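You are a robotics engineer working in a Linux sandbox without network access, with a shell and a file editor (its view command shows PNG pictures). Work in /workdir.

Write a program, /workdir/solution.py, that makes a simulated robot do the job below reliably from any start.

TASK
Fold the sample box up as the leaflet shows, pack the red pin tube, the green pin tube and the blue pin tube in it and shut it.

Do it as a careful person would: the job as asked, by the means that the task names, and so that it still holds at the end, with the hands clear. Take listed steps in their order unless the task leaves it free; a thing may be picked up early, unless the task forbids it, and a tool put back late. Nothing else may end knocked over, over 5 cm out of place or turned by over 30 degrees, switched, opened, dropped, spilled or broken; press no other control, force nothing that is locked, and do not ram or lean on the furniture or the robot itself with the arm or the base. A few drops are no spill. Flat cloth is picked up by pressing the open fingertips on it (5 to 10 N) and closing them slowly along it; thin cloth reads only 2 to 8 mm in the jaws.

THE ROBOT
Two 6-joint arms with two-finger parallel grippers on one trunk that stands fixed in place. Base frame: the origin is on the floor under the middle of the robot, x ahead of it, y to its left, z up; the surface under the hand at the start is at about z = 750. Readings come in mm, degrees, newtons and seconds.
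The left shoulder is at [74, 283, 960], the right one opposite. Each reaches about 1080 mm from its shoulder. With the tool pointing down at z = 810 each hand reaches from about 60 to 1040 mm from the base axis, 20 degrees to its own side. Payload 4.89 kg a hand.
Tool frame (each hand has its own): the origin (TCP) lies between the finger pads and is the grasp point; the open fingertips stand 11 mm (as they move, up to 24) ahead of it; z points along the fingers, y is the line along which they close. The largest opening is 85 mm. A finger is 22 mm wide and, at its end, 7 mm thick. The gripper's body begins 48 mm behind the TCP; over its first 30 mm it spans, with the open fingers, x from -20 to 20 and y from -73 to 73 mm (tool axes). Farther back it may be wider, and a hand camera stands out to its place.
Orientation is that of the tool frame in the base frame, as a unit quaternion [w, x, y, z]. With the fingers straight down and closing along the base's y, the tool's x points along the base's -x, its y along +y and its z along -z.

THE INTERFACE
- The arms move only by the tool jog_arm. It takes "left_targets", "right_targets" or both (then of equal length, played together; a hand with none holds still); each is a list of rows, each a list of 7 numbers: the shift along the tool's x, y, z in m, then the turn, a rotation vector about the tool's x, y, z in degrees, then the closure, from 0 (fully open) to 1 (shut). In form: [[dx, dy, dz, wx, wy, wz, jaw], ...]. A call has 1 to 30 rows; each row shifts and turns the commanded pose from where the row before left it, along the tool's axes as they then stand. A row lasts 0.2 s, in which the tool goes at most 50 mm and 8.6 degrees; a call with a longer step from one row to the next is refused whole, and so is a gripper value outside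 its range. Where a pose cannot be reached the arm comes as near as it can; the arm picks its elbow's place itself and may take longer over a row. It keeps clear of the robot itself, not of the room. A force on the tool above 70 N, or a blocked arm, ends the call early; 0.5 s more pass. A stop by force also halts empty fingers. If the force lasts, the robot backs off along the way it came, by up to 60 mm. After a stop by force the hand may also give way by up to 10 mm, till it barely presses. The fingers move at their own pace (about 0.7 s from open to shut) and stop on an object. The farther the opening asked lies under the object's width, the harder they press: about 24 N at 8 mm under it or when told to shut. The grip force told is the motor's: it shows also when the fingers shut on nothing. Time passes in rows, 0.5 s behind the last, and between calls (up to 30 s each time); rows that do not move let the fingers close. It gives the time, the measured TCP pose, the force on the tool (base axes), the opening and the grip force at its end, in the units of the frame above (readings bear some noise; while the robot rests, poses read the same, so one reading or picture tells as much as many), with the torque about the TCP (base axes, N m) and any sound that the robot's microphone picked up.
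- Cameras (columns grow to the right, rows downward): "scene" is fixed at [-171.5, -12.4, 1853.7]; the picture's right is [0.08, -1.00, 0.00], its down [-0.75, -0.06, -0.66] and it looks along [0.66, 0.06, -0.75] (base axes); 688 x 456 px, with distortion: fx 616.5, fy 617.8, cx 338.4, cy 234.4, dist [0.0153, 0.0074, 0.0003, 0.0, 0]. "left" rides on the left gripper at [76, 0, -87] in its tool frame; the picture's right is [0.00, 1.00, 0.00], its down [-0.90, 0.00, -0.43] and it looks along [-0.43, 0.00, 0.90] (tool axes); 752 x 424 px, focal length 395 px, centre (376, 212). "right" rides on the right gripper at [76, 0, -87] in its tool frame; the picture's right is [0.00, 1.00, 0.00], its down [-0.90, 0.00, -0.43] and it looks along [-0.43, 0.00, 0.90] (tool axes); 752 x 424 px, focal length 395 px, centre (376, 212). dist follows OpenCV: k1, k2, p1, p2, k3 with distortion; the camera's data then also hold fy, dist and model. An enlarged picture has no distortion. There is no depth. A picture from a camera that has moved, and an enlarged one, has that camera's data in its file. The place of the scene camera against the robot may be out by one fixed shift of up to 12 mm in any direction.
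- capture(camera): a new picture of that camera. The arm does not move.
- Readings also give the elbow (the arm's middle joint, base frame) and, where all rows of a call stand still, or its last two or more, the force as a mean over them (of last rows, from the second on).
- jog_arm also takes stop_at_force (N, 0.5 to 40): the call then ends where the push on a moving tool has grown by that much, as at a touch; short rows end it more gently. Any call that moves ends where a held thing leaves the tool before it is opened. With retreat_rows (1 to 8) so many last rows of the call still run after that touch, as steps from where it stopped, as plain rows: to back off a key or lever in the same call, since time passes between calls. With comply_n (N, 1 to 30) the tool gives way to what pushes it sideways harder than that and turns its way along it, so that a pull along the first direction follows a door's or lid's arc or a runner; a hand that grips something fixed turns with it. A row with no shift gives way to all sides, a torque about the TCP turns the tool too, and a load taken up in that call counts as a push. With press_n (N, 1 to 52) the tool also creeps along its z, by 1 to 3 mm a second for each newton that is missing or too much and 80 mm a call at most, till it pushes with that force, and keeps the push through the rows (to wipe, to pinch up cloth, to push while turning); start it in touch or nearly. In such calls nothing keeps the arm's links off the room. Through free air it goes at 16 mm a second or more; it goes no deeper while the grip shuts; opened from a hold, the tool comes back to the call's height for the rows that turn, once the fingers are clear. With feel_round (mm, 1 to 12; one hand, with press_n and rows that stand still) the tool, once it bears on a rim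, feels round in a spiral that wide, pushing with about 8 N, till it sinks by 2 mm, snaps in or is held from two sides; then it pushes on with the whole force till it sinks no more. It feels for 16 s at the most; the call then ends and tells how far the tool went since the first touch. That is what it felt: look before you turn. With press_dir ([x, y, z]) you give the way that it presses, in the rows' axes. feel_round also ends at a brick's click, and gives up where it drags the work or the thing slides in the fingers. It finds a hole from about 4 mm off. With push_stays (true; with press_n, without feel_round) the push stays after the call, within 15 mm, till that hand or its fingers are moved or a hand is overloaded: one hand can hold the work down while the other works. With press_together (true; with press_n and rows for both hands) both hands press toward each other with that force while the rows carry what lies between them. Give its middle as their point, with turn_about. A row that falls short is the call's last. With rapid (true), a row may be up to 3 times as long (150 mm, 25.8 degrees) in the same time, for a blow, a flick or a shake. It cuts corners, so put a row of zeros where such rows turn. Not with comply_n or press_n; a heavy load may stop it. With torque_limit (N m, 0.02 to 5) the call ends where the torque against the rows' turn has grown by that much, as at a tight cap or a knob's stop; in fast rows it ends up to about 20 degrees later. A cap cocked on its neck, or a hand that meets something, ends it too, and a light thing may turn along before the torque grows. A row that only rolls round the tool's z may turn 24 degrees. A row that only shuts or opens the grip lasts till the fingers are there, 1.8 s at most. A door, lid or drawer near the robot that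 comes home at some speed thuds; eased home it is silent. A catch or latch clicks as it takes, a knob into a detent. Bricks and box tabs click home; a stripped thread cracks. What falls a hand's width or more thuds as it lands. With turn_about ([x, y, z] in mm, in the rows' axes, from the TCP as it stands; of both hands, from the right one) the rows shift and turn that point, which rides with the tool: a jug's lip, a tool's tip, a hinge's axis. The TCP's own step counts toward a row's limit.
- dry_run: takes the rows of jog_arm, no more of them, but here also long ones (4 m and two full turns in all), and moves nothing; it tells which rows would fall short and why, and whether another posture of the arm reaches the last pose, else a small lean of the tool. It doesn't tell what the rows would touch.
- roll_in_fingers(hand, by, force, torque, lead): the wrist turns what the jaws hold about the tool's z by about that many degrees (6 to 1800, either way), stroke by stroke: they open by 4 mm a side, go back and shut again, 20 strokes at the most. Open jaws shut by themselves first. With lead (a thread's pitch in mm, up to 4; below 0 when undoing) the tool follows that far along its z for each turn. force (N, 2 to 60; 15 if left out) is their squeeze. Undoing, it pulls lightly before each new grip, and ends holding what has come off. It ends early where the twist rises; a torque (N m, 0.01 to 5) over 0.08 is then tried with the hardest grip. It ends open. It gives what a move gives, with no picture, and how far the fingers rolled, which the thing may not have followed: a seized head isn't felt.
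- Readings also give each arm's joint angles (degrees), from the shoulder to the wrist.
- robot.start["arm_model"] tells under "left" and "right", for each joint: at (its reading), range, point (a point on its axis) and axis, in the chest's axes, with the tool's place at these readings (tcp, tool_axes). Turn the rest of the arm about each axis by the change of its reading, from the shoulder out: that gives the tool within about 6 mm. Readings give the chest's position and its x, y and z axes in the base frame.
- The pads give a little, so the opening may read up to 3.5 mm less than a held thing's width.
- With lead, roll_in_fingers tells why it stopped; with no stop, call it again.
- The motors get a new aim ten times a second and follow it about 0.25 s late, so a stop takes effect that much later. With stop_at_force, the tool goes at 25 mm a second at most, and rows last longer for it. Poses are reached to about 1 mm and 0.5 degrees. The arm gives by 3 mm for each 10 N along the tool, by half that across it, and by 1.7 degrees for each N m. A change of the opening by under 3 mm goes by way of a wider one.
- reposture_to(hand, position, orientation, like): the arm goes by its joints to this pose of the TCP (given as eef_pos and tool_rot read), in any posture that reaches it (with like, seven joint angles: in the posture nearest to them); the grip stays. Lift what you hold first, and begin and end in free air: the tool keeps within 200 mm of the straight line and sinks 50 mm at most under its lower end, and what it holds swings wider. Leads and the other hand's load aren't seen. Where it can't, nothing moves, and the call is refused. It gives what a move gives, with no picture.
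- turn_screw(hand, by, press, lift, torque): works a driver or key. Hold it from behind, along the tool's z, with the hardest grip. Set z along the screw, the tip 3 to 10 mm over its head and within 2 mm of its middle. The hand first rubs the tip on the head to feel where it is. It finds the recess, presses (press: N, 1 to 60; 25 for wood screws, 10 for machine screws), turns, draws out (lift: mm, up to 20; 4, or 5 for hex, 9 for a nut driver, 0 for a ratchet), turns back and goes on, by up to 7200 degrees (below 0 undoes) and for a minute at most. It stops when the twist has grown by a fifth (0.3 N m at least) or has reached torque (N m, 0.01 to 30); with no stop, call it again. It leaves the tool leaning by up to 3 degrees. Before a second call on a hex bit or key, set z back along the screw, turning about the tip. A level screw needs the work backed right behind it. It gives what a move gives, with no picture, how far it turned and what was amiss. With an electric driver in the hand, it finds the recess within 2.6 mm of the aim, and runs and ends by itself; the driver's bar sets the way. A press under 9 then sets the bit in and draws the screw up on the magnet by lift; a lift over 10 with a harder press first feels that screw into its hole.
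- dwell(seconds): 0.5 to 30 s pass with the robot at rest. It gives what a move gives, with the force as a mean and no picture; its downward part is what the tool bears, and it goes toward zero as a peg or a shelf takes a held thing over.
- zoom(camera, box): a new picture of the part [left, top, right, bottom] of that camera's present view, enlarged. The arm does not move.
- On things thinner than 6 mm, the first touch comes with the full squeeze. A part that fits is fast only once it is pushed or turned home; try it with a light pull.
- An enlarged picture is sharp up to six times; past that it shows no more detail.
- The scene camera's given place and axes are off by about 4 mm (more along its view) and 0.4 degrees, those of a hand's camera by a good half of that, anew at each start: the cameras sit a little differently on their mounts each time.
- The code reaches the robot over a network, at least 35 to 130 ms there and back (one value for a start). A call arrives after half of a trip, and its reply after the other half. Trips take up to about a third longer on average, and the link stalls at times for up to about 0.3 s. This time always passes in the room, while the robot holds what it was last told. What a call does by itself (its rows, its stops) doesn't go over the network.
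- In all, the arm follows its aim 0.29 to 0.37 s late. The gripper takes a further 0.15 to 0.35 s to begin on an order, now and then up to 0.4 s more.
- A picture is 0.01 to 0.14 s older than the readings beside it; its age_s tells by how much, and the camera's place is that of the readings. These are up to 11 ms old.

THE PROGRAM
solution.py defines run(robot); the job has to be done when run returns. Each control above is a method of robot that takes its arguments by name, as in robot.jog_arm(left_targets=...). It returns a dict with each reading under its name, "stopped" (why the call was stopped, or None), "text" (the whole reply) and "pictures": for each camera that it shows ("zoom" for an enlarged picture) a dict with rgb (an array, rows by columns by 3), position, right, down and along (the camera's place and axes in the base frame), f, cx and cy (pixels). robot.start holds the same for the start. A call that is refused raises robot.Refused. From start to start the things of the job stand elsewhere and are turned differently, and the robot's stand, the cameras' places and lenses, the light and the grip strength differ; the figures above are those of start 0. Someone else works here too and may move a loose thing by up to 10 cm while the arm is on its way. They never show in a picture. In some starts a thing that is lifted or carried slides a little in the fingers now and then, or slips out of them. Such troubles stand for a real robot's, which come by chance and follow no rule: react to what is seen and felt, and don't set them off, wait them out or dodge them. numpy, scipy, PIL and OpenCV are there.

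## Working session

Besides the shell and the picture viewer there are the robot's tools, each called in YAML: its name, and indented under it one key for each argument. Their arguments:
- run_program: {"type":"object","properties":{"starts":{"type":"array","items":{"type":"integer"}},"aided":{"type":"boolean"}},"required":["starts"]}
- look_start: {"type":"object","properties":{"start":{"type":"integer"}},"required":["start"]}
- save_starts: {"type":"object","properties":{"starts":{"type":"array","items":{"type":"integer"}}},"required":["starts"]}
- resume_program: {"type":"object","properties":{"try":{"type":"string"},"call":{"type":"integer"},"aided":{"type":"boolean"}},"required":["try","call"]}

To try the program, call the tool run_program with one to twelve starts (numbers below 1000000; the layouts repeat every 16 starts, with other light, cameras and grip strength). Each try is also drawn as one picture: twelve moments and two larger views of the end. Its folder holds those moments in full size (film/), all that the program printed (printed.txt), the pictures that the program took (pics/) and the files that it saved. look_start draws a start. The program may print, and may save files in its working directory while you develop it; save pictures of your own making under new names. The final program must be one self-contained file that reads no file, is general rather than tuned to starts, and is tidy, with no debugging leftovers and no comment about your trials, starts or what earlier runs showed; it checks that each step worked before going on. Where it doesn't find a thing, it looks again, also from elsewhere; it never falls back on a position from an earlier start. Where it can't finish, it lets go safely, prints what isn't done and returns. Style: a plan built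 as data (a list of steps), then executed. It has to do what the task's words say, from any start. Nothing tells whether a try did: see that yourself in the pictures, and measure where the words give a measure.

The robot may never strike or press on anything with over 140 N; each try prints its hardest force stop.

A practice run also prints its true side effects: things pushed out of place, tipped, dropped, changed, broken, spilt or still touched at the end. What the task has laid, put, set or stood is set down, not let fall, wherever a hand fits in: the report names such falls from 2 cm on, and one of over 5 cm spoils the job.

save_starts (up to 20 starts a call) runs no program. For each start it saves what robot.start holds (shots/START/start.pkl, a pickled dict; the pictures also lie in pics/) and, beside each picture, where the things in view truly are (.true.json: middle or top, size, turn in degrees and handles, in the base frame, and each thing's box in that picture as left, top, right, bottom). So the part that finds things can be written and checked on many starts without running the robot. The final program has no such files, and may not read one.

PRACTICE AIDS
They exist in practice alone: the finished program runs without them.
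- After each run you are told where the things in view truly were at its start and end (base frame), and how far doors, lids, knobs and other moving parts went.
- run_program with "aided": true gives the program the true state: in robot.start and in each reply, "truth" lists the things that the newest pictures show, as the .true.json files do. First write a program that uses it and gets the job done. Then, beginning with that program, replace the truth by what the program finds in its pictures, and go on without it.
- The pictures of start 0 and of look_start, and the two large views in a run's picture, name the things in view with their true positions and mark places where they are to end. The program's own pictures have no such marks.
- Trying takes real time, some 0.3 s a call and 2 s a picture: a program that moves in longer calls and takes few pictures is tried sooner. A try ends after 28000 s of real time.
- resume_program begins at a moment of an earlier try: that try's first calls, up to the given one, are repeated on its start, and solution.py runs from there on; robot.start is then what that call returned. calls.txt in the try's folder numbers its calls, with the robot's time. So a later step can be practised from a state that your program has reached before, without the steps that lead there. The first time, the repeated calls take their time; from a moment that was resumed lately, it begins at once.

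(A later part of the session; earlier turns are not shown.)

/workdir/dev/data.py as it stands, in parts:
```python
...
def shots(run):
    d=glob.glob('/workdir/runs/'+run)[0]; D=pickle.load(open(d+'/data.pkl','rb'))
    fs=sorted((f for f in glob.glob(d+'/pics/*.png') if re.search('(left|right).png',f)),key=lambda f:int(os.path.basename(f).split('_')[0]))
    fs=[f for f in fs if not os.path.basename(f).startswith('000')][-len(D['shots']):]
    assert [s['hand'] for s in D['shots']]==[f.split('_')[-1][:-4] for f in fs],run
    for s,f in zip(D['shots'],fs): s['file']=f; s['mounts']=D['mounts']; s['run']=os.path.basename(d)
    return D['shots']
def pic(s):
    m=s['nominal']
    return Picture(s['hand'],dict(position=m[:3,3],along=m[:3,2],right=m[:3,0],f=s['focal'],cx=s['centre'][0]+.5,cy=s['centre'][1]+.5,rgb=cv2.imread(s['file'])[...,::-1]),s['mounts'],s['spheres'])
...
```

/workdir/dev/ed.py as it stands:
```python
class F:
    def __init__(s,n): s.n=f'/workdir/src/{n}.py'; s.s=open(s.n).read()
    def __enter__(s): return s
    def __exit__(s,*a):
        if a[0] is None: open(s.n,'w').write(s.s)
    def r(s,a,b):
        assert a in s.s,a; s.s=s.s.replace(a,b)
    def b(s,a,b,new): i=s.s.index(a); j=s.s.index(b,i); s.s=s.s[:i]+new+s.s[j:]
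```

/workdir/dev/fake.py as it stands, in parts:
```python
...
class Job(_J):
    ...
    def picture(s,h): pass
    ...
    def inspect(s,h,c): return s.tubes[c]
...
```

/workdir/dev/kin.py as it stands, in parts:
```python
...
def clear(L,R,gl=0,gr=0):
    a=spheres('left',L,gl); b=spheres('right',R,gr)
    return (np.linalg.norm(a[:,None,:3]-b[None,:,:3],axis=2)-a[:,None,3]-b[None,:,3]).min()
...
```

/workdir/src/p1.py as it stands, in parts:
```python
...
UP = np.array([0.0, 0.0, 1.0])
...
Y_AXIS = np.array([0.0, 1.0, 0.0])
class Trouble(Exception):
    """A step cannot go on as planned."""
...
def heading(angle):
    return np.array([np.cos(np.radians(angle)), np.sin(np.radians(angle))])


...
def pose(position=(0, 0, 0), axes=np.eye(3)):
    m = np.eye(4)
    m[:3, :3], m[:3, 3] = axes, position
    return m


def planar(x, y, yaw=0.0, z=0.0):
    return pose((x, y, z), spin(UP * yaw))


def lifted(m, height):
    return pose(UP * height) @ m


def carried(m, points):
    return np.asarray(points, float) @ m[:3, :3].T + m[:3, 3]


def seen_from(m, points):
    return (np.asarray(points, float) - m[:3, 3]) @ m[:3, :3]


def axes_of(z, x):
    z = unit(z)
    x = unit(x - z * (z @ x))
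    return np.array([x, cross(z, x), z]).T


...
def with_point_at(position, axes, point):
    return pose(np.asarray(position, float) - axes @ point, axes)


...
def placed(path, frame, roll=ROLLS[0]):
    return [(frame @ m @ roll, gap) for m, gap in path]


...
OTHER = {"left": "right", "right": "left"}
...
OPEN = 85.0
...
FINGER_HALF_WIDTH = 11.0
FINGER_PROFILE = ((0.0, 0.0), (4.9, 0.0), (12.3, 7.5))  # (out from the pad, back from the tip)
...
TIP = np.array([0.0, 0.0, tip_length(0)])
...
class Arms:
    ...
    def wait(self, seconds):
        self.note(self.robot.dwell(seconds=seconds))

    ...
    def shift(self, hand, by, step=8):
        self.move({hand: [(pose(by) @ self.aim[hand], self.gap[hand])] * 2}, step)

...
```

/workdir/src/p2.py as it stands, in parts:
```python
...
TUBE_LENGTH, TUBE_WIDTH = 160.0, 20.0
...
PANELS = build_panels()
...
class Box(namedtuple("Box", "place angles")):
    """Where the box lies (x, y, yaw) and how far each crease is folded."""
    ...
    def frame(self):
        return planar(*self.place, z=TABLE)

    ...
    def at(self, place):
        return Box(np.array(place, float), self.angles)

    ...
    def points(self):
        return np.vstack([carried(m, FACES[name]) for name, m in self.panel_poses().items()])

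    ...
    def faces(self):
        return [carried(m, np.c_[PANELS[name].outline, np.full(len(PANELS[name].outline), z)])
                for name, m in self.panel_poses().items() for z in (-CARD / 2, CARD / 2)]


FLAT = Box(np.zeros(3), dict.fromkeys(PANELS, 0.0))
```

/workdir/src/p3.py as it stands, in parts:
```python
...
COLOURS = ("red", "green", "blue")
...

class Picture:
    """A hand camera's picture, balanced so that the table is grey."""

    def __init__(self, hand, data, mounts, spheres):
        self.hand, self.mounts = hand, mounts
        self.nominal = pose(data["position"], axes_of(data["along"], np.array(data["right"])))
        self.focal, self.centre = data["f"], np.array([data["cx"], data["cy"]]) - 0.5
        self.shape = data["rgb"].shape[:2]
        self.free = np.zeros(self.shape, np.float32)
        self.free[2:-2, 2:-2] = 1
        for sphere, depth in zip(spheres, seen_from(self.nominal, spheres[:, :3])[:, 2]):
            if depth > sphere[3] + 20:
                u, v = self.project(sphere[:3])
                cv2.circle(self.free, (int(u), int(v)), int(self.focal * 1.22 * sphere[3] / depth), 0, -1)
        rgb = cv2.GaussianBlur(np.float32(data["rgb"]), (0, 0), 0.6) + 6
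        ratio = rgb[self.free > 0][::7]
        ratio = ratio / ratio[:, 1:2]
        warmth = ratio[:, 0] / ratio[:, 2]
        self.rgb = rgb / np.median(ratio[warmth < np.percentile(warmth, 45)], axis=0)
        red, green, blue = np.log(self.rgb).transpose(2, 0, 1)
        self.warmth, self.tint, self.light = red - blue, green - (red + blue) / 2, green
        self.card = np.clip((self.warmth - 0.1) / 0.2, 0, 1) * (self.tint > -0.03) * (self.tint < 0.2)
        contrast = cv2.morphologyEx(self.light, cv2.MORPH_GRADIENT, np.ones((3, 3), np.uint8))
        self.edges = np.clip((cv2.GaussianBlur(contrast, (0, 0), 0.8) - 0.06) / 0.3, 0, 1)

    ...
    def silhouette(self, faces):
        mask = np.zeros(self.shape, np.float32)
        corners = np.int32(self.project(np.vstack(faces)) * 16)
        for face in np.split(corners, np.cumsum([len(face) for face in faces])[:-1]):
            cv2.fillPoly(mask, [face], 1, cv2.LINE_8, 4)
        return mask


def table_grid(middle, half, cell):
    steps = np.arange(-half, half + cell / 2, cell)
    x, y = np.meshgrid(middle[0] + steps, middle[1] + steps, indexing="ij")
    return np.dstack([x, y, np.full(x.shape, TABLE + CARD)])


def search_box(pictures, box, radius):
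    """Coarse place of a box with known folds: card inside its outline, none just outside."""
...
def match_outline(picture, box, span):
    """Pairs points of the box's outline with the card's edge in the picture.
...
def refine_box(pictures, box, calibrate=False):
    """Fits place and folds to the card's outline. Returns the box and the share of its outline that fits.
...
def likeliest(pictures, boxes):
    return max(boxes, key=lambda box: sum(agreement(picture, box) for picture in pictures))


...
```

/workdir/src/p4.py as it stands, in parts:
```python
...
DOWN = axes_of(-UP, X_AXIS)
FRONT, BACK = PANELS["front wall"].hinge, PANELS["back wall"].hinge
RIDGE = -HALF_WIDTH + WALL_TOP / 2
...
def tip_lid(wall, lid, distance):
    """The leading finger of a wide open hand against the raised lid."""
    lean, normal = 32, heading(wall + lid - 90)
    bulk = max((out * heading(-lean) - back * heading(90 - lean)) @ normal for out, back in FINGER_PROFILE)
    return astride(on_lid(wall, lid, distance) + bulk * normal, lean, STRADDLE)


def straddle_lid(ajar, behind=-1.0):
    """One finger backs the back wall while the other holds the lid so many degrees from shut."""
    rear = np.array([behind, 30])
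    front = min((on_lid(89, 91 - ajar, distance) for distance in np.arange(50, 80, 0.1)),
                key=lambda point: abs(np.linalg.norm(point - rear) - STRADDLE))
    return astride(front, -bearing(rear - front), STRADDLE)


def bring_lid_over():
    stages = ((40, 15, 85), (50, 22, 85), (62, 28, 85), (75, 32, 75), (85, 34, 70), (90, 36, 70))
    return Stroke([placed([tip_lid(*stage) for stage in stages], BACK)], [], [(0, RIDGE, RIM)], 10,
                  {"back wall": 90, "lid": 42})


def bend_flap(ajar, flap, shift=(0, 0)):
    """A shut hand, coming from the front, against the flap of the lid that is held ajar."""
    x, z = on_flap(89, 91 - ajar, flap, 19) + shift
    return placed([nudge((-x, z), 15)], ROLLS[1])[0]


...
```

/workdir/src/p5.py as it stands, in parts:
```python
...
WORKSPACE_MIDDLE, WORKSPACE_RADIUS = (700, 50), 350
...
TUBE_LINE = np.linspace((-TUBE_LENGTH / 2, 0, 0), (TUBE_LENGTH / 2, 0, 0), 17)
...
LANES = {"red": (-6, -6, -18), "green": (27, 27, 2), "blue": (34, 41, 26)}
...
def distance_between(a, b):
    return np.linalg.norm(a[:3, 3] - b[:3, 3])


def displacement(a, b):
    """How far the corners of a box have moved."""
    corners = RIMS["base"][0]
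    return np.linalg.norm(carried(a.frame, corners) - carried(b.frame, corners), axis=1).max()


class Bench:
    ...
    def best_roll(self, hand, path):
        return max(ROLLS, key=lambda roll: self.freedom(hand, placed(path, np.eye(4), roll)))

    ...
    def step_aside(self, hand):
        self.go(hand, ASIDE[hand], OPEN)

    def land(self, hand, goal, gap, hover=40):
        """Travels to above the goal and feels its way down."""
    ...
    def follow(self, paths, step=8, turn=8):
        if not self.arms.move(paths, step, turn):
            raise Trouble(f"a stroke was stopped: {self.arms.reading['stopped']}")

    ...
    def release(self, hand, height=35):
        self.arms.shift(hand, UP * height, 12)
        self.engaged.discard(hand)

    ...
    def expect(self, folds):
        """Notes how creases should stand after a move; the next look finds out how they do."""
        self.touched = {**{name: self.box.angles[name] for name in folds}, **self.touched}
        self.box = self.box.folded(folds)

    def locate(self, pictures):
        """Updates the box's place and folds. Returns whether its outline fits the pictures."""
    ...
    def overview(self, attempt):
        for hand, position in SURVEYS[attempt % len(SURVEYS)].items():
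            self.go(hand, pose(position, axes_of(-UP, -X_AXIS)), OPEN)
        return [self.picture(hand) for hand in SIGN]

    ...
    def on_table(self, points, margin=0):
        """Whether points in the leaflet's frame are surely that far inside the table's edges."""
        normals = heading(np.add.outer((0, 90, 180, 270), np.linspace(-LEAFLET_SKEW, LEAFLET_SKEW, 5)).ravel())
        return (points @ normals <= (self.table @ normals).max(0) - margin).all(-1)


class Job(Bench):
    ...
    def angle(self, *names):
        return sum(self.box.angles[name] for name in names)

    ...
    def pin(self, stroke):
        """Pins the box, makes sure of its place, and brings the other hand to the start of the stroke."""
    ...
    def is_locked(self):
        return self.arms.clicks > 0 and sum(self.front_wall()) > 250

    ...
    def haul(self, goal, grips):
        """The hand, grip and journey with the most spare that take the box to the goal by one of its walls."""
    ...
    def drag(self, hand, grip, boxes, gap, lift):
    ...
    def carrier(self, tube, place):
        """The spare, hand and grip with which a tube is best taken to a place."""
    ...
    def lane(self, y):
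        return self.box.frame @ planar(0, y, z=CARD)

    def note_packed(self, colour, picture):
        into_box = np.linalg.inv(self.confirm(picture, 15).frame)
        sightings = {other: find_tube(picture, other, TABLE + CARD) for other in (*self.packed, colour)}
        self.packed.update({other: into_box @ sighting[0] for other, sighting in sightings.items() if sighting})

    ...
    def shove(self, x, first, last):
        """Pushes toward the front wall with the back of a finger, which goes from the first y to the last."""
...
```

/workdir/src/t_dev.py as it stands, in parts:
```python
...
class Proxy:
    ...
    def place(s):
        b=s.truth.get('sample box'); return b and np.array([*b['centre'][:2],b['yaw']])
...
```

View /workdir/dev/v.png

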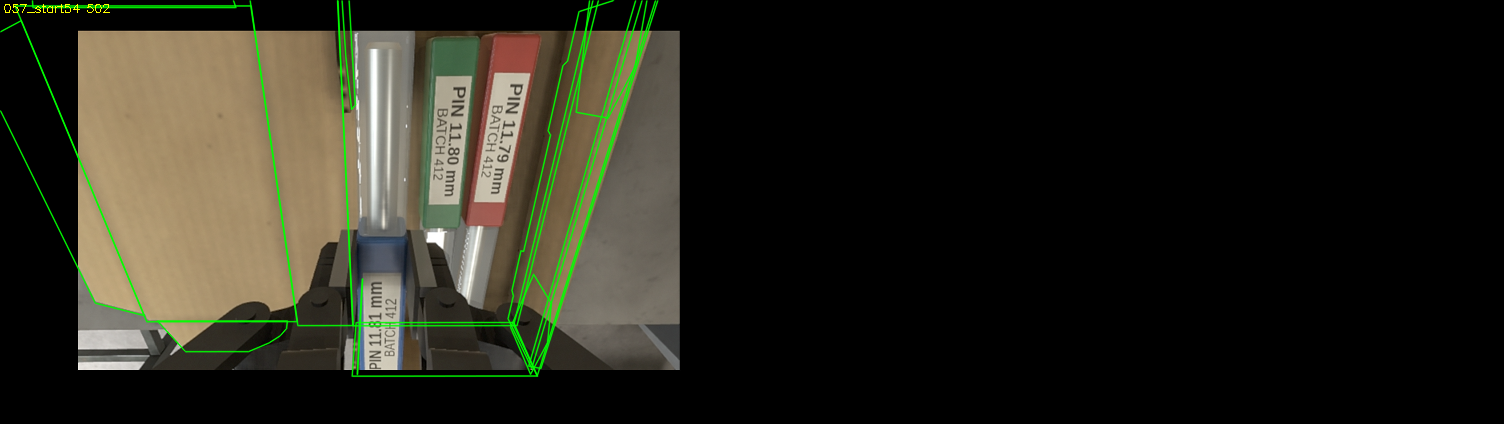

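```bash
cd /workdir/dev; cat > v5.py <<'E'
exec(open('data.py').read())
src=open('/workdir/src/p3.py').read()
cls=src[src.index('class Picture'):src.index('def table_grid')]
import collections
for name,new in (('old',cls),('p25',cls.replace('warmth, 45','warmth, 25')),('mask',cls.replace('rgb[self.free > 0]','rgb[self.free > self.silhouette(FACES_NOW)]').replace('warmth, 45','warmth, 55'))):
    exec(new); R=collections.defaultdict(list)
    for r in sorted(glob.glob('/workdir/runs/057*')):
        r=os.path.basename(r)
        for s in shots(r):
            k=s['why'].split('/')[0]
            if k in('carry','pin') or s['why']=='inspect/close_up':
                b=Box(*s['box']); FACES_NOW=b.faces(); p=pic(s); n,sh=refine_box([p],b); R[k].append((displacement(n,b),sh))
    for k,v in R.items(): v=np.array(v); print(name,k,len(v),np.percentile(v[:,0],[50,90,100]),100*np.percentile(v[:,1],[0,3,10,50]))
E
time python3 v5.py
```

```text
old pin 181 [0.5 1.  2.2] [66.9 86.6 94.4 97.7]
old carry 39 [2.7 4.4 5.3] [24.7 65.2 74.3 86.7]
p25 pin 181 [0.5 1.  2.2] [69.4 85.5 91.4 97.5]
p25 carry 39 [2.6 4.4 5.3] [25.  64.1 73.  86.7]
mask pin 181 [0.5 1.  2.2] [67.  86.5 94.  97.7]
mask carry 39 [2.6 4.4 5.2] [25.6 64.8 73.  86.7]
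real	1m45.944s
user	1m45.278s
sys	0m0.672s
```

```bash
cd /workdir/dev; cat > v5.py <<'E'
exec(open('data.py').read())
for r in sorted(glob.glob('/workdir/runs/057*')):
    r=os.path.basename(r); o=[]
    for s in shots(r):
        if s['why'].startswith('carry'):
            b=Box(*s['box']); p=pic(s); m=match_outline(p,b,10); n,sh=refine_box([p],b); m2=match_outline(p,n,3); o.append((len(m[1]),int(m[3]),len(m2[1]),int(m2[3])))
    print(r,o)
E
time python3 v5.py
```

```text
057_start48 [(70, 71, 63, 71), (79, 86, 86, 94), (82, 83, 19, 85)]
057_start50 [(41, 41, 41, 44), (51, 52, 52, 53), (49, 49, 57, 57)]
057_start51 [(44, 50, 47, 57), (54, 57, 53, 56), (49, 52, 55, 59), (50, 51, 43, 52)]
057_start52 [(45, 46, 49, 58), (57, 59, 22, 79), (61, 61, 77, 77)]
057_start53 [(44, 50, 46, 57), (63, 63, 32, 79), (75, 75, 43, 86)]
057_start54 [(44, 44, 19, 51), (51, 52, 52, 55), (61, 61, 46, 58), (55, 55, 22, 57)]
057_start57 [(47, 52, 47, 57), (69, 78, 80, 90), (85, 85, 58, 85), (75, 75, 19, 77)]
057_start58 [(38, 45, 35, 58), (52, 62, 24, 86), (68, 74, 29, 73)]
057_start60 [(45, 49, 42, 70), (48, 49, 50, 50), (55, 59, 52, 64)]
057_start61 [(46, 46, 47, 47), (60, 60, 56, 56), (58, 62, 58, 66)]
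057_start62 [(40, 40, 43, 49), (50, 51, 49, 50), (50, 50, 59, 59)]
057_start63 [(41, 46, 15, 55), (75, 79, 79, 83), (79, 79, 75, 75)]
real	0m10.862s
user	0m10.853s
sys	0m0.188s
```

```bash
cd /workdir/dev; cat > v5.py <<'E'
exec(open('data.py').read())
import collections
R=collections.defaultdict(list)
for r in sorted(glob.glob('/workdir/runs/057*')):
    r=os.path.basename(r); o=[]
    for s in shots(r):
        if s['why'].startswith('carry'):
            b0=Box(*s['box']); p=pic(s)
            for d in ((0,0),(0,3),(0,-3),(0,10),(0,-10),(10,0),(-10,0),(30,0),(-30,0),(70,0),(-70,0),(20,20)):
                b=b0.at((*carried(b0.frame,(*d,0))[:2],b0.place[2]))
                m=match_outline(p,b,20); n,sh=refine_box([p],b); R[d].append((len(m[1])/max(1,m[3]),sh>=.45 and displacement(n,b)<7))
for d,v in R.items(): v=np.array(v); print(d,100*np.percentile(v[:,0],[0,10,50,90,100]),v[:,1].mean().round(2))
E
time python3 v5.py
```

```text
(0, 0) [ 87.5  93.9 100.  100.  100. ] 0.97
(0, 3) [ 88.7  93.   98.8 100.  100. ] 0.97
(0, -3) [ 85.3  92.3 100.  100.  100. ] 1.0
(0, 10) [10.  15.2 31.5 42.2 57.1] 0.03
(0, -10) [17.5 19.6 30.6 44.4 63.2] 0.0
(10, 0) [ 86.   93.2 100.  100.  100. ] 0.08
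(-10, 0) [ 85.9  93.1 100.  100.  100. ] 0.21
(30, 0) [26.7 28.  43.8 74.4 83.6] 0.18
(-30, 0) [27.6 36.  67.2 81.5 86.6] 0.44
(70, 0) [18.2 19.2 30.1 43.6 48.1] 0.08
(-70, 0) [20.2 21.9 35.8 49.  51.9] 0.18
(20, 20) [ 0.   0.   0.  37.8 46.6] 0.0
real	1m31.542s
user	1m31.565s
sys	0m0.148s
```

```bash
cd /workdir/dev; cat > v5.py <<'E'
exec(open('data.py').read())
import collections
R=collections.defaultdict(list)
for r in sorted(glob.glob('/workdir/runs/057*')):
    r=os.path.basename(r); o=[]
    for i,s in enumerate(shots(r)):
        k=s['why'].split('/')[0]; b0=Box(*s['box'])
        if k=='inspect' and np.linalg.norm((s['aim'][s['hand']]-b0.frame)[:2,3])<70 or k=='carry' or k=='pin':
            p=pic(s)
            for d in ((0,0),(0,12),(-30,0),(30,30))[:4 if i%4==0 else 1]:
                b=b0.at((*carried(b0.frame,(*d,0))[:2],b0.place[2]))
                n,sh=refine_box([p],b); m=match_outline(p,n,round(6*p.focal/distance_between(p.camera,n.frame))); R[k,d].append((len(m[1])/max(1,m[3]),sh,displacement(n,b)))
for d,v in sorted(R.items()): v=np.array(v); print(d,len(v),100*np.percentile(v[:,0],[0,10,50,90,100]),100*np.percentile(v[:,1],[0,10,50,100]),np.percentile(v[:,2],[0,50,100]))
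E
time python3 v5.py
```

```text
('carry', (-30, 0)) 2 [24.  28.1 44.5 60.9 65. ] [51.3 52.2 55.7 60. ] [ 3.5  7.1 10.8]
('carry', (0, 0)) 39 [ 81.3  92.2  98.7 100.  100. ] [ 24.7  74.3  86.7 100. ] [1.1 2.7 5.3]
('carry', (0, 12)) 2 [29.6 29.9 31.2 32.4 32.7] [14.8 15.1 16.5 18.3] [ 8.4 27.  45.7]
('carry', (30, 30)) 2 [0. 0. 0. 0. 0.] [0. 0. 0. 0.] [0. 0. 0.]
('inspect', (-30, 0)) 14 [44.3 45.2 52.5 57.6 71.1] [43.9 44.5 49.2 57.8] [ 0.8  7.6 21.9]
('inspect', (0, 0)) 77 [ 79.3  89.4  92.6  98.5 100. ] [63.  72.6 83.2 93.7] [0.5 1.4 3.6]
('inspect', (0, 12)) 14 [43.3 90.8 92.7 97.  98. ] [39.9 46.7 61.2 84. ] [ 4.2 13.  15.1]
('inspect', (30, 30)) 14 [ 0.   0.   0.6 12.6 31.1] [0.  0.  0.8 4.5] [ 0.   1.2 51. ]
('pin', (-30, 0)) 50 [ 15.1  22.   44.7  98.9 100. ] [10.4 13.9 23.8 97.6] [ 0.4 19.4 31.6]
('pin', (0, 0)) 181 [ 69.4  95.   98.8  99.7 100. ] [ 66.9  94.4  97.7 100. ] [0.1 0.5 2.2]
('pin', (0, 12)) 50 [ 77.2  95.6  98.9  99.7 100. ] [63.8 90.8 97.4 99.5] [10.2 12.  13.8]
('pin', (30, 30)) 50 [ 0.   0.5  7.7 21.2 83.5] [ 0.   0.4  4.2 33. ] [  0.   14.6 101. ]
real	1m27.441s
user	1m27.309s
sys	0m0.191s
```

```bash
cd /workdir/dev; cat > a.py <<'E'
exec(open('ed.py').read())
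with F('p5') as f:
    f.r('LANES = {"red": (-6, -6, -18), "green": (27, 27, 2), "blue": (34, 41, 26)}','LANES = {"red": (-6, -6, -20), "green": (27, 27, 1), "blue": (34, 41, 25)}')
    f.r('self.land(worker, start, gap, 25)','self.land(worker, lifted(start, 4), gap, 25)')
    f.r('''        box, share = refine_box([picture], self.box)
        if share < 0.45 or displacement(box, self.box) > play:''','''        box = refine_box([picture], self.box)[0]
        span = round(6 * picture.focal / distance_between(picture.camera, box.frame))
        _, matched, _, in_view = match_outline(picture, box, span)
        if len(matched) <= 0.62 * in_view or displacement(box, self.box) > play:''')
    f.b('    def shove(self','    def is_packed','''    def shove(self, stance, gap, first, last):
        """Pushes toward the front wall, from the first y to the last. The stance is relative to what is pushed."""
        start, end = (self.lane(y) @ stance for y in (first, last))
        _, hand, grip = self.carrier(start, end)
        self.step_aside(OTHER[hand])
        self.land(hand, start @ grip, gap)
        self.follow({hand: [(m @ grip, gap) for m in (end, end, end, start)]}, 4)
        self.release(hand, 50)
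        return hand

    def close_up(self, colour, attempt):
        """The edges of two spread fingers keep the tube square to the box."""
        first, last = self.rearmost(colour) + 7, LANES[colour][2] - 2 * attempt
        hand = self.shove(planar(0, TUBE_WIDTH / 2 + FINGER_HALF_WIDTH, 90), 52, first, last)
        self.tubes[colour] = self.lane(last)
        self.note_packed(colour, self.inspect(hand, colour))

    def tuck_ear(self, name, attempt):
        """The back of a finger takes a back ear out of the way of the back wall."""
        self.expect({name: 90})
        self.shove(planar(60 * np.sign(PANELS[name].hinge[0, 3]), FINGER_PROFILE[-1][0]), 0, 72, 46 - 3 * attempt)

''')
    f.r('''    def is_in_lane(self, colour):
        return self.packed[colour][1, 3] < LANES[colour][2] + 6
''','''    def rearmost(self, colour):
        return carried(self.packed[colour], TUBE_LINE)[:, 1].max()

    def is_in_lane(self, colour):
        return self.rearmost(colour) < LANES[colour][2] + 8
''')
    f.b('    def shut_lid(self','    def is_shut','''    def take_lid(self):
        """Gets an open hand behind the lid, with the back wall upright. Returns that hand and its roll."""
        stroke = bring_lid_over()
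        if self.angle("back wall", "lid") < 135:
            hand, roll = self.pin(stroke)
            self.follow({hand: placed(stroke.legs[0], self.box.frame, roll)}, 15)
            self.release(OTHER[hand], 25)
            self.arms.shift(OTHER[hand], -80 * self.box.frame[:3, 1], 25)
        else:
            hand, (end, gap) = "left", placed(stroke.legs[0], self.box.frame)[-1]
            self.step_aside(OTHER[hand])
            roll = self.best_roll(hand, [(end, gap)])
            self.land(hand, end @ roll, gap)
        return hand, roll

    def shut_lid(self, attempt):
        """One hand holds the lid ajar, the other bends the flap in behind the front wall, and both go down."""
        rear, roll = self.take_lid()
        front, hinge = OTHER[rear], self.box.frame @ BACK

        def lid(*path):
            return placed(path, hinge, roll)

        def flap(*stages):
            return placed(itertools.starmap(bend_flap, stages), hinge, front_roll)

        self.follow({rear: lid(tip_lid(90, 46, 70), tip_lid(90, 54, 70), straddle_lid(30, 3), straddle_lid(24))})
        self.expect({"back wall": 90, "lid": 66})
        front_roll = self.best_roll(front, placed([bend_flap(14, 110)], hinge))
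        self.land(front, *flap((26, 45, (-25, 10)))[0], 20)
        self.follow({front: flap(*((26, angle) for angle in (45, 55, 70, 85, 100, 116, 116)))}, 5)
        self.expect({"back wall": 88, "lid": 92, "flap": 88})
        self.follow({rear: lid(*map(straddle_lid, (20, 16, 10, 10, 3))),
                     front: flap((22, 115), (18, 113), (14, 110), (14, 110), (14, 110, (-4, 0)))}, 2, 2)
        self.follow({front: flap((14, 110, (-30, 3)))}, 5)
        self.follow({rear: lid(straddle_lid(-3))}, 3, 2)
        self.arms.wait(10 + 5 * attempt)
        self.follow({rear: [(self.arms.aim[rear] @ pose(UP * -back), OPEN) for back in (15, 30)]}, 3)
        self.engaged.clear()
        self.step_aside(rear)

''')
    f.r('''            if self.locate(pictures):
                return pictures
        raise Trouble("the box is not recognised")
''','''            if self.locate(pictures):
                return pictures
            if swing:
                pictures = self.overview(swing < 0)
                self.box = likeliest(pictures, [self.box, self.scan(pictures)])
        raise Trouble("the box is not recognised")

    def scan(self, pictures):
        """The likeliest place of the box in the whole workspace."""
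        return refine_box(pictures, search_box(pictures, self.box.at((*WORKSPACE_MIDDLE, 0)), WORKSPACE_RADIUS))[0]
''')
    f.r('''        rough = search_box(pictures, FLAT.at((*WORKSPACE_MIDDLE, 0)), WORKSPACE_RADIUS)
        self.box = refine_box(pictures, rough)[0]
''','''        self.box = self.scan(pictures)
''')
    f.r('for swing in (0, 40, -40):\n            views','for attempt, swing in enumerate((0, 40, -40)):\n            views')
    f.r('''            if swing:
                pictures = self.overview(swing < 0)''','''            if attempt:
                pictures = self.overview(attempt - 1)''')
E
python3 a.py; cat fk; sed -n 1,200p fake.py | head -90
```

```text
cd /workdir/dev; (python3 fake.py 0 1 2 3 4 5 6 7 > /tmp/f1 2>&1 &  python3 fake.py 8 9 10 11 12 13 14 15 > /tmp/f2 2>&1; wait); cat /tmp/f1 /tmp/f2 | sed -E 's/<<shut the lid with its wings and flap inside \[[0-9]+\. -3\.\]>>//; s/\.//g' | cut -c1-330
import sys,pickle,glob,os,time,json
exec(''.join(open(f'/workdir/src/p{i}.py').read() for i in range(1,6)))
from lay import layout
np.set_printoptions(precision=0, suppress=True, linewidth=200)
LF=pickle.load(open('leaflets.pkl','rb')) if os.path.exists('leaflets.pkl') else {}
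class Fake:
    class Refused(Exception): pass
    def __init__(s):
        s.m={'left':pose((685,349,1077),axes_of(-UP,-X_AXIS)),'right':pose((556,-219,1037),axes_of(-UP,-X_AXIS))}; s.g=dict(left=85,right=85); s.t=0; s.n=0; s.worst=[99,99]
    def reading(s):
        r=dict(text='',stopped=None); s.n+=1
        for h in SIGN:
            q=Rotation.from_matrix(s.m[h][:3,:3]).as_quat(); r.update({h+'_eef_pos':s.m[h][:3,3].copy(),h+'_tool_rot':[q[3],*q[:3]],h+'_finger_gap':s.g[h],h+'_force':[0,0,30]})
        return r
    def dry_run(s,**k): return dict(text='')
    def dwell(s,seconds): s.t+=seconds; return s.reading()
    def jog_arm(s,left_targets=None,right_targets=None,**kw):
        T={h:t for h,t in (('left',left_targets),('right',right_targets)) if t}
        for i in range(len(left_targets or right_targets)):
            for h,t in T.items():
                r=np.array(t[i]); assert np.linalg.norm(r[:3])<=.05 and np.linalg.norm(r[3:6])<=8.6
                s.m[h]=s.m[h]@pose(r[:3]*1000,spin(r[3:6])); s.m[h][2,3]=max(s.m[h][2,3],773 if kw.get('stop_at_force')==5 else 0); s.g[h]=85*(1-r[6])
            if i%2==0:
                P=[posture(h,s.m[h],s.g[h]) for h in SIGN]; s.worst=np.minimum(s.worst,[min(p.margin for p in P),clearance(P[0].spheres,P[1].spheres)])
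            s.t+=.2
        s.t+=.6; return s.reading()
_J=Job
refine_box=lambda p,b:(b,1)
find_tube=lambda p,c,z:(job.tubes[c],0)
class Job(_J):
    def look(s): s.picture=lambda h:None; s.locate=lambda p:True; s.spot_tubes=lambda p:None; return super().look()
    def confirm(s,*a): return s.box
    def touches(s,p): super().touches(p); LOG.append('T%d'%seen_from(s.leaflet.frame,p)[0]); return True
    def ridge_pose(s,h): m=super().ridge_pose(h); LOG.append('ridge%d/%d'%(seen_from(s.box.frame,m[:3,3])[0],s.freedom(h,[(m,0)]))); return m
    def picture(s,h): pass
    def holds_tube(s,h): return True
    def is_locked(s): return sum(s.front_wall())>250
    def survey(s,n):
        s.surveyed=True; s.overview(0); b=T['sample box']; s.box=FLAT.at((*b['centre'][:2],b['yaw']))
        s.tubes={c:planar(*T[c+' pin tube']['centre'][:2],T[c+' pin tube']['yaw']+180,TABLE) if c+' pin tube' in T else planar(450,-200,0,TABLE) for c in COLOURS}
        s.leaflet=Leaflet.__new__(Leaflet); s.leaflet.__dict__=LF[S]
        foot = [(x * s.leaflet.half, -s.leaflet.DEPTH / 2, 0) for x in (-1, 1)]
        s.table = np.vstack([foot, seen_from(s.leaflet.frame, s.things())])[:, :2]
    def inspect(s,h,c): return s.tubes[c]
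    def in_hand(s,hand,colour,grip): return grip
    def cast(s,st):
        c=super().cast(st); LOG.append(f"{c.worker and c.worker[0].upper()}{c.score:.0f}"); return c
    def drag(s,h,g,b,*a): LOG.append(f'drag {h[0]} {b[-1].place}'); super().drag(h,g,b,*a)
    def pick(s,c,*a): r=super().pick(c,*a); LOG.append('p'+r[0][0]); return r
for S in (map(int,sys.argv[1:]) if sys.argv[1:] else sorted(LF)):
    if S not in LF: continue
    T=layout(S); r=Fake(); job=Job(r); LOG=[]; t0=time.time()
    for st in build_plan(job):
        r.worst=[99,99]; ok=carry_out(job,st)
        if min(r.worst)<0: LOG.append(f'<<{st.name} {r.worst}>>')
        if not ok: LOG.append('FAILED '+st.name); break
    print(S,' '.join(LOG),f'| t{r.t:.0f} n{r.n} cpu{time.time()-t0:.0f}')
```

```bash
cd /workdir/dev; time ./fk
```

```text
0 T-380 T40 T-520 L50 None-inf L50 pr drag l [682 132 -50] R50 R45 L42 L19 L35 L50 R50 R50 <<stand the front wall up [52 -2]>> R32 ridge-88/21 pr pr pl drag l [591  31 -50] L46 R46 L42 L36 L42  | t1045 n350 cpu16
1 T-261 T40 T-401 L50 None-inf L50 pr pr drag l [690 123 -47] R50 R45 L42 L17 L35 L50 R50 R50 R32 ridge-88/21 pr pr pl drag l [589  55 -47] L46 R45 L42 L36 L42  | t1053 n359 cpu15
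2 T-294 T154 T-459 L50 R50 L50 pr drag l [696 103 -15] L36 R40 L42 R18 L30 L50 R43 R50 R30 ridge-88/21 pr pr pr drag l [698 -32   0] L46 L39 L42 L36 L42  | t1072 n362 cpu16
3 T-185 T-325 R50 L50 R50 pr pr drag l [635 193 -49] R50 R45 L42 L23 L35 L50 R50 R50 R32 ridge-88/21 pr pr pl drag l [544 114 -49] L46 R46 L42 L36 L42  | t1050 n355 cpu15
4 T-312 T103 T-452 R50 None-inf pr R50 pr drag l [686 134 -46] R50 R45 L42 L16 L35 L50 R50 R50 R32 ridge-88/21 pr pr pl drag l [613 -49 -46] L46 R46 L42 L36 L42  | t1088 n362 cpu17
5 T-233 T40 T-373 L50 R45 L50 R45 R45 L42 L17 L35 L50 R50 R50 R32 ridge-88/21 pr pl pl drag l [575  60 -44] L46 R46 L42 L36 L42  | t988 n327 cpu15
6 T-344 T154 T-484 L50 R50 L50 pr drag l [681 127 -45] R50 R45 L42 R15 L35 L50 R50 R50 R32 ridge-88/21 pr pr pr drag l [607 -32 -45] L46 R46 L42 L36 L42  | t1068 n355 cpu15
7 T-289 T116 T-454 L50 R50 L50 pr pr drag l [687 120 -45] R50 R45 L42 R15 L35 L50 R50 R50 R32 ridge-88/21 pr pr pr drag l [588  49 -45] L46 R45 L42 L36 L42  | t1079 n363 cpu16
8 T-302 T167 T-442 L44 None-inf L44 pr pr drag l [686 138 -47] R50 R45 L42 L17 L35 L50 R50 R50 R32 ridge-88/21 pr pr pl drag l [606 -19 -47] L46 R46 L42 L36 L42  | t1074 n360 cpu16
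10 T-287 T40 T-427 None-inf L46 L46 pr pr drag l [691 124 -44] L50 R45 L42 R15 L35 L50 R50 R50 R32 ridge-88/21 pr pr pr drag l [594  51 -44] L46 L43 L42 L36 L42  | t1079 n362 cpu15
11 T-317 T40 T-457 L50 L37 L50 drag l [631 186 -51] R50 R45 L42 L24 L35 L50 R50 R50 R32 ridge-88/21 pr pr pr drag l [538 111 -51] L46 R46 L42 L36 L42  | t1001 n333 cpu13
12 T-323 T39 T-463 R50 None-inf R50 pr pr pr drag l [635  11 -43] R50 R45 L42 R18 L35 L50 R50 R50 R32 ridge-88/21 pr pr pr drag l [ 631 -110  -43] L46 R46 L42 L36 L42  | t1091 n374 cpu18
13 T-321 T39 T-461 L50 None-inf L50 pr drag l [669 144 -45] R50 R45 L42 L17 L35 L50 R50 R50 R32 ridge-88/21 pr pr pr drag l [584  59 -45] L46 R44 L42 L36 L42  | t1039 n350 cpu18
14 T-319 T154 T-459 L50 R50 L50 pr drag l [668 126 -15] L41 R44 L42 R18 L33 L50 R46 R50 R31 ridge-88/21 pr pr pr drag l [675 -24   2] L46 L39 L42 L36 L42  | t1064 n362 cpu16
15 T-314 T103 T-454 None-inf R50 R50 pr drag l [687 110 315] L50 R45 L42 R15 L35 L50 R50 R50 R32 ridge-88/21 pr pr pr drag l [595 -11 315] L46 R46 L42 L36 L42  | t1050 n350 cpu15
real	2m4.789s
user	3m54.824s
sys	0m0.160s
```

```bash
cd /workdir/dev; cat > x3.py <<'E'

import zlib
RNG=[None]; FAULT={}
_bp=build_plan
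def displace(job):
    r=RNG[0]; old=job.box
    if job.is_locked(): gap,lift,grips=7,0,[with_point_at((0, RIDGE, 27), DOWN, TIP)]
    else:
        a=with_point_at((1, 0, 14), axes_of(-UP, Y_AXIS), TIP); gap,lift,grips=0,2,[PANELS[n].hinge@a for n in job.sides if job.angle(n)>65]
    for _ in range(40):
        d=heading(r.uniform(0,360))*r.uniform(30,100); goal=old.at(old.place+(*d,r.uniform(-12,12)))
        spare,hand,grip,boxes=job.haul(goal,grips)
        if spare<5 or not job.on_table(seen_from(job.leaflet.frame,goal.frame[:3,3])[:2],70): continue
        z=cKDTree(np.vstack([b.points() for b in boxes])[:,:2])
        if all(z.query(carried(t,TUBE_LINE)[:,:2])[0].min()>18 for c,t in job.tubes.items() if c not in job.packed):
            print('   INJ box',seen_from(old.frame,boxes[-1].frame[:3,3])[:2],round(boxes[-1].place[2]-old.place[2]))
            job.drag(hand,grip,boxes,gap,lift); job.step_aside(hand); job.box=old; return
def build_plan(job):
    plan=_bp(job); r=RNG[0]=np.random.default_rng(zlib.crc32(job.robot.start['pictures']['scene']['rgb'].tobytes()))
    def wrapd(step,fn):
        def act(attempt):
            if attempt==0: fn(job)
            step.action(attempt)
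        return step._replace(action=act)
    for i in (r.integers(3,12),r.integers(12,20),r.integers(20,len(plan))): plan[i]=wrapd(plan[i],displace)
    kinds=r.permutation(['early','late','drop'])
    FAULT.update(zip(COLOURS,kinds)); FAULT['tuck']=r.choice(['catch','catch','out','none'])
    print('FAULTS',{k:str(v) for k,v in FAULT.items()})
    return plan
_J2=Job
def off(m,lo,hi):
    r=RNG[0]; return m@planar(*(heading(r.uniform(0,360))*r.uniform(lo,hi)),r.uniform(-20,20))
class Job(_J2):
    def pack(s,c,n):
        s.now=c
        if FAULT.get(c)=='early': FAULT.pop(c); s.tubes[c]=off(s.tubes[c],50,100); print('   INJ early')
        super().pack(c,n); s.now=None
    def inspect(s,h,c):
        p=super().inspect(h,c)
        if getattr(s,'now',None)==c and FAULT.get(c)=='late':
            FAULT.pop(c); m=s.tubes[c]; s.tubes[c]=off(m,20,80); print('   INJ late',seen_from(m,s.tubes[c][:3,3])[:2])
        return p
    def hover(s,hand,grip,place):
        if FAULT.get(getattr(s,'now',None))=='drop':
            FAULT.pop(s.now); print('   INJ drop'); s.arms.shift(hand,(place-s.arms.aim[hand])[:3,3]*(1,1,0)*RNG[0].uniform(.1,.55),20); s.arms.grip(hand,32); s.arms.grip(hand,0)
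        return super().hover(hand,grip,place)
    def shut_lid(s,n):
        global bend_flap
        b=bend_flap
        if n==0 and FAULT['tuck']!='none':
            top={'catch':94,'out':66}[FAULT['tuck']]; print('   INJ tuck',top); bend_flap=lambda a,f,*k: b(a,min(f,top),*k)
        try: super().shut_lid(n)
        finally: bend_flap=b
E
./mk extra=x3.py
```

```text
(no output)
```

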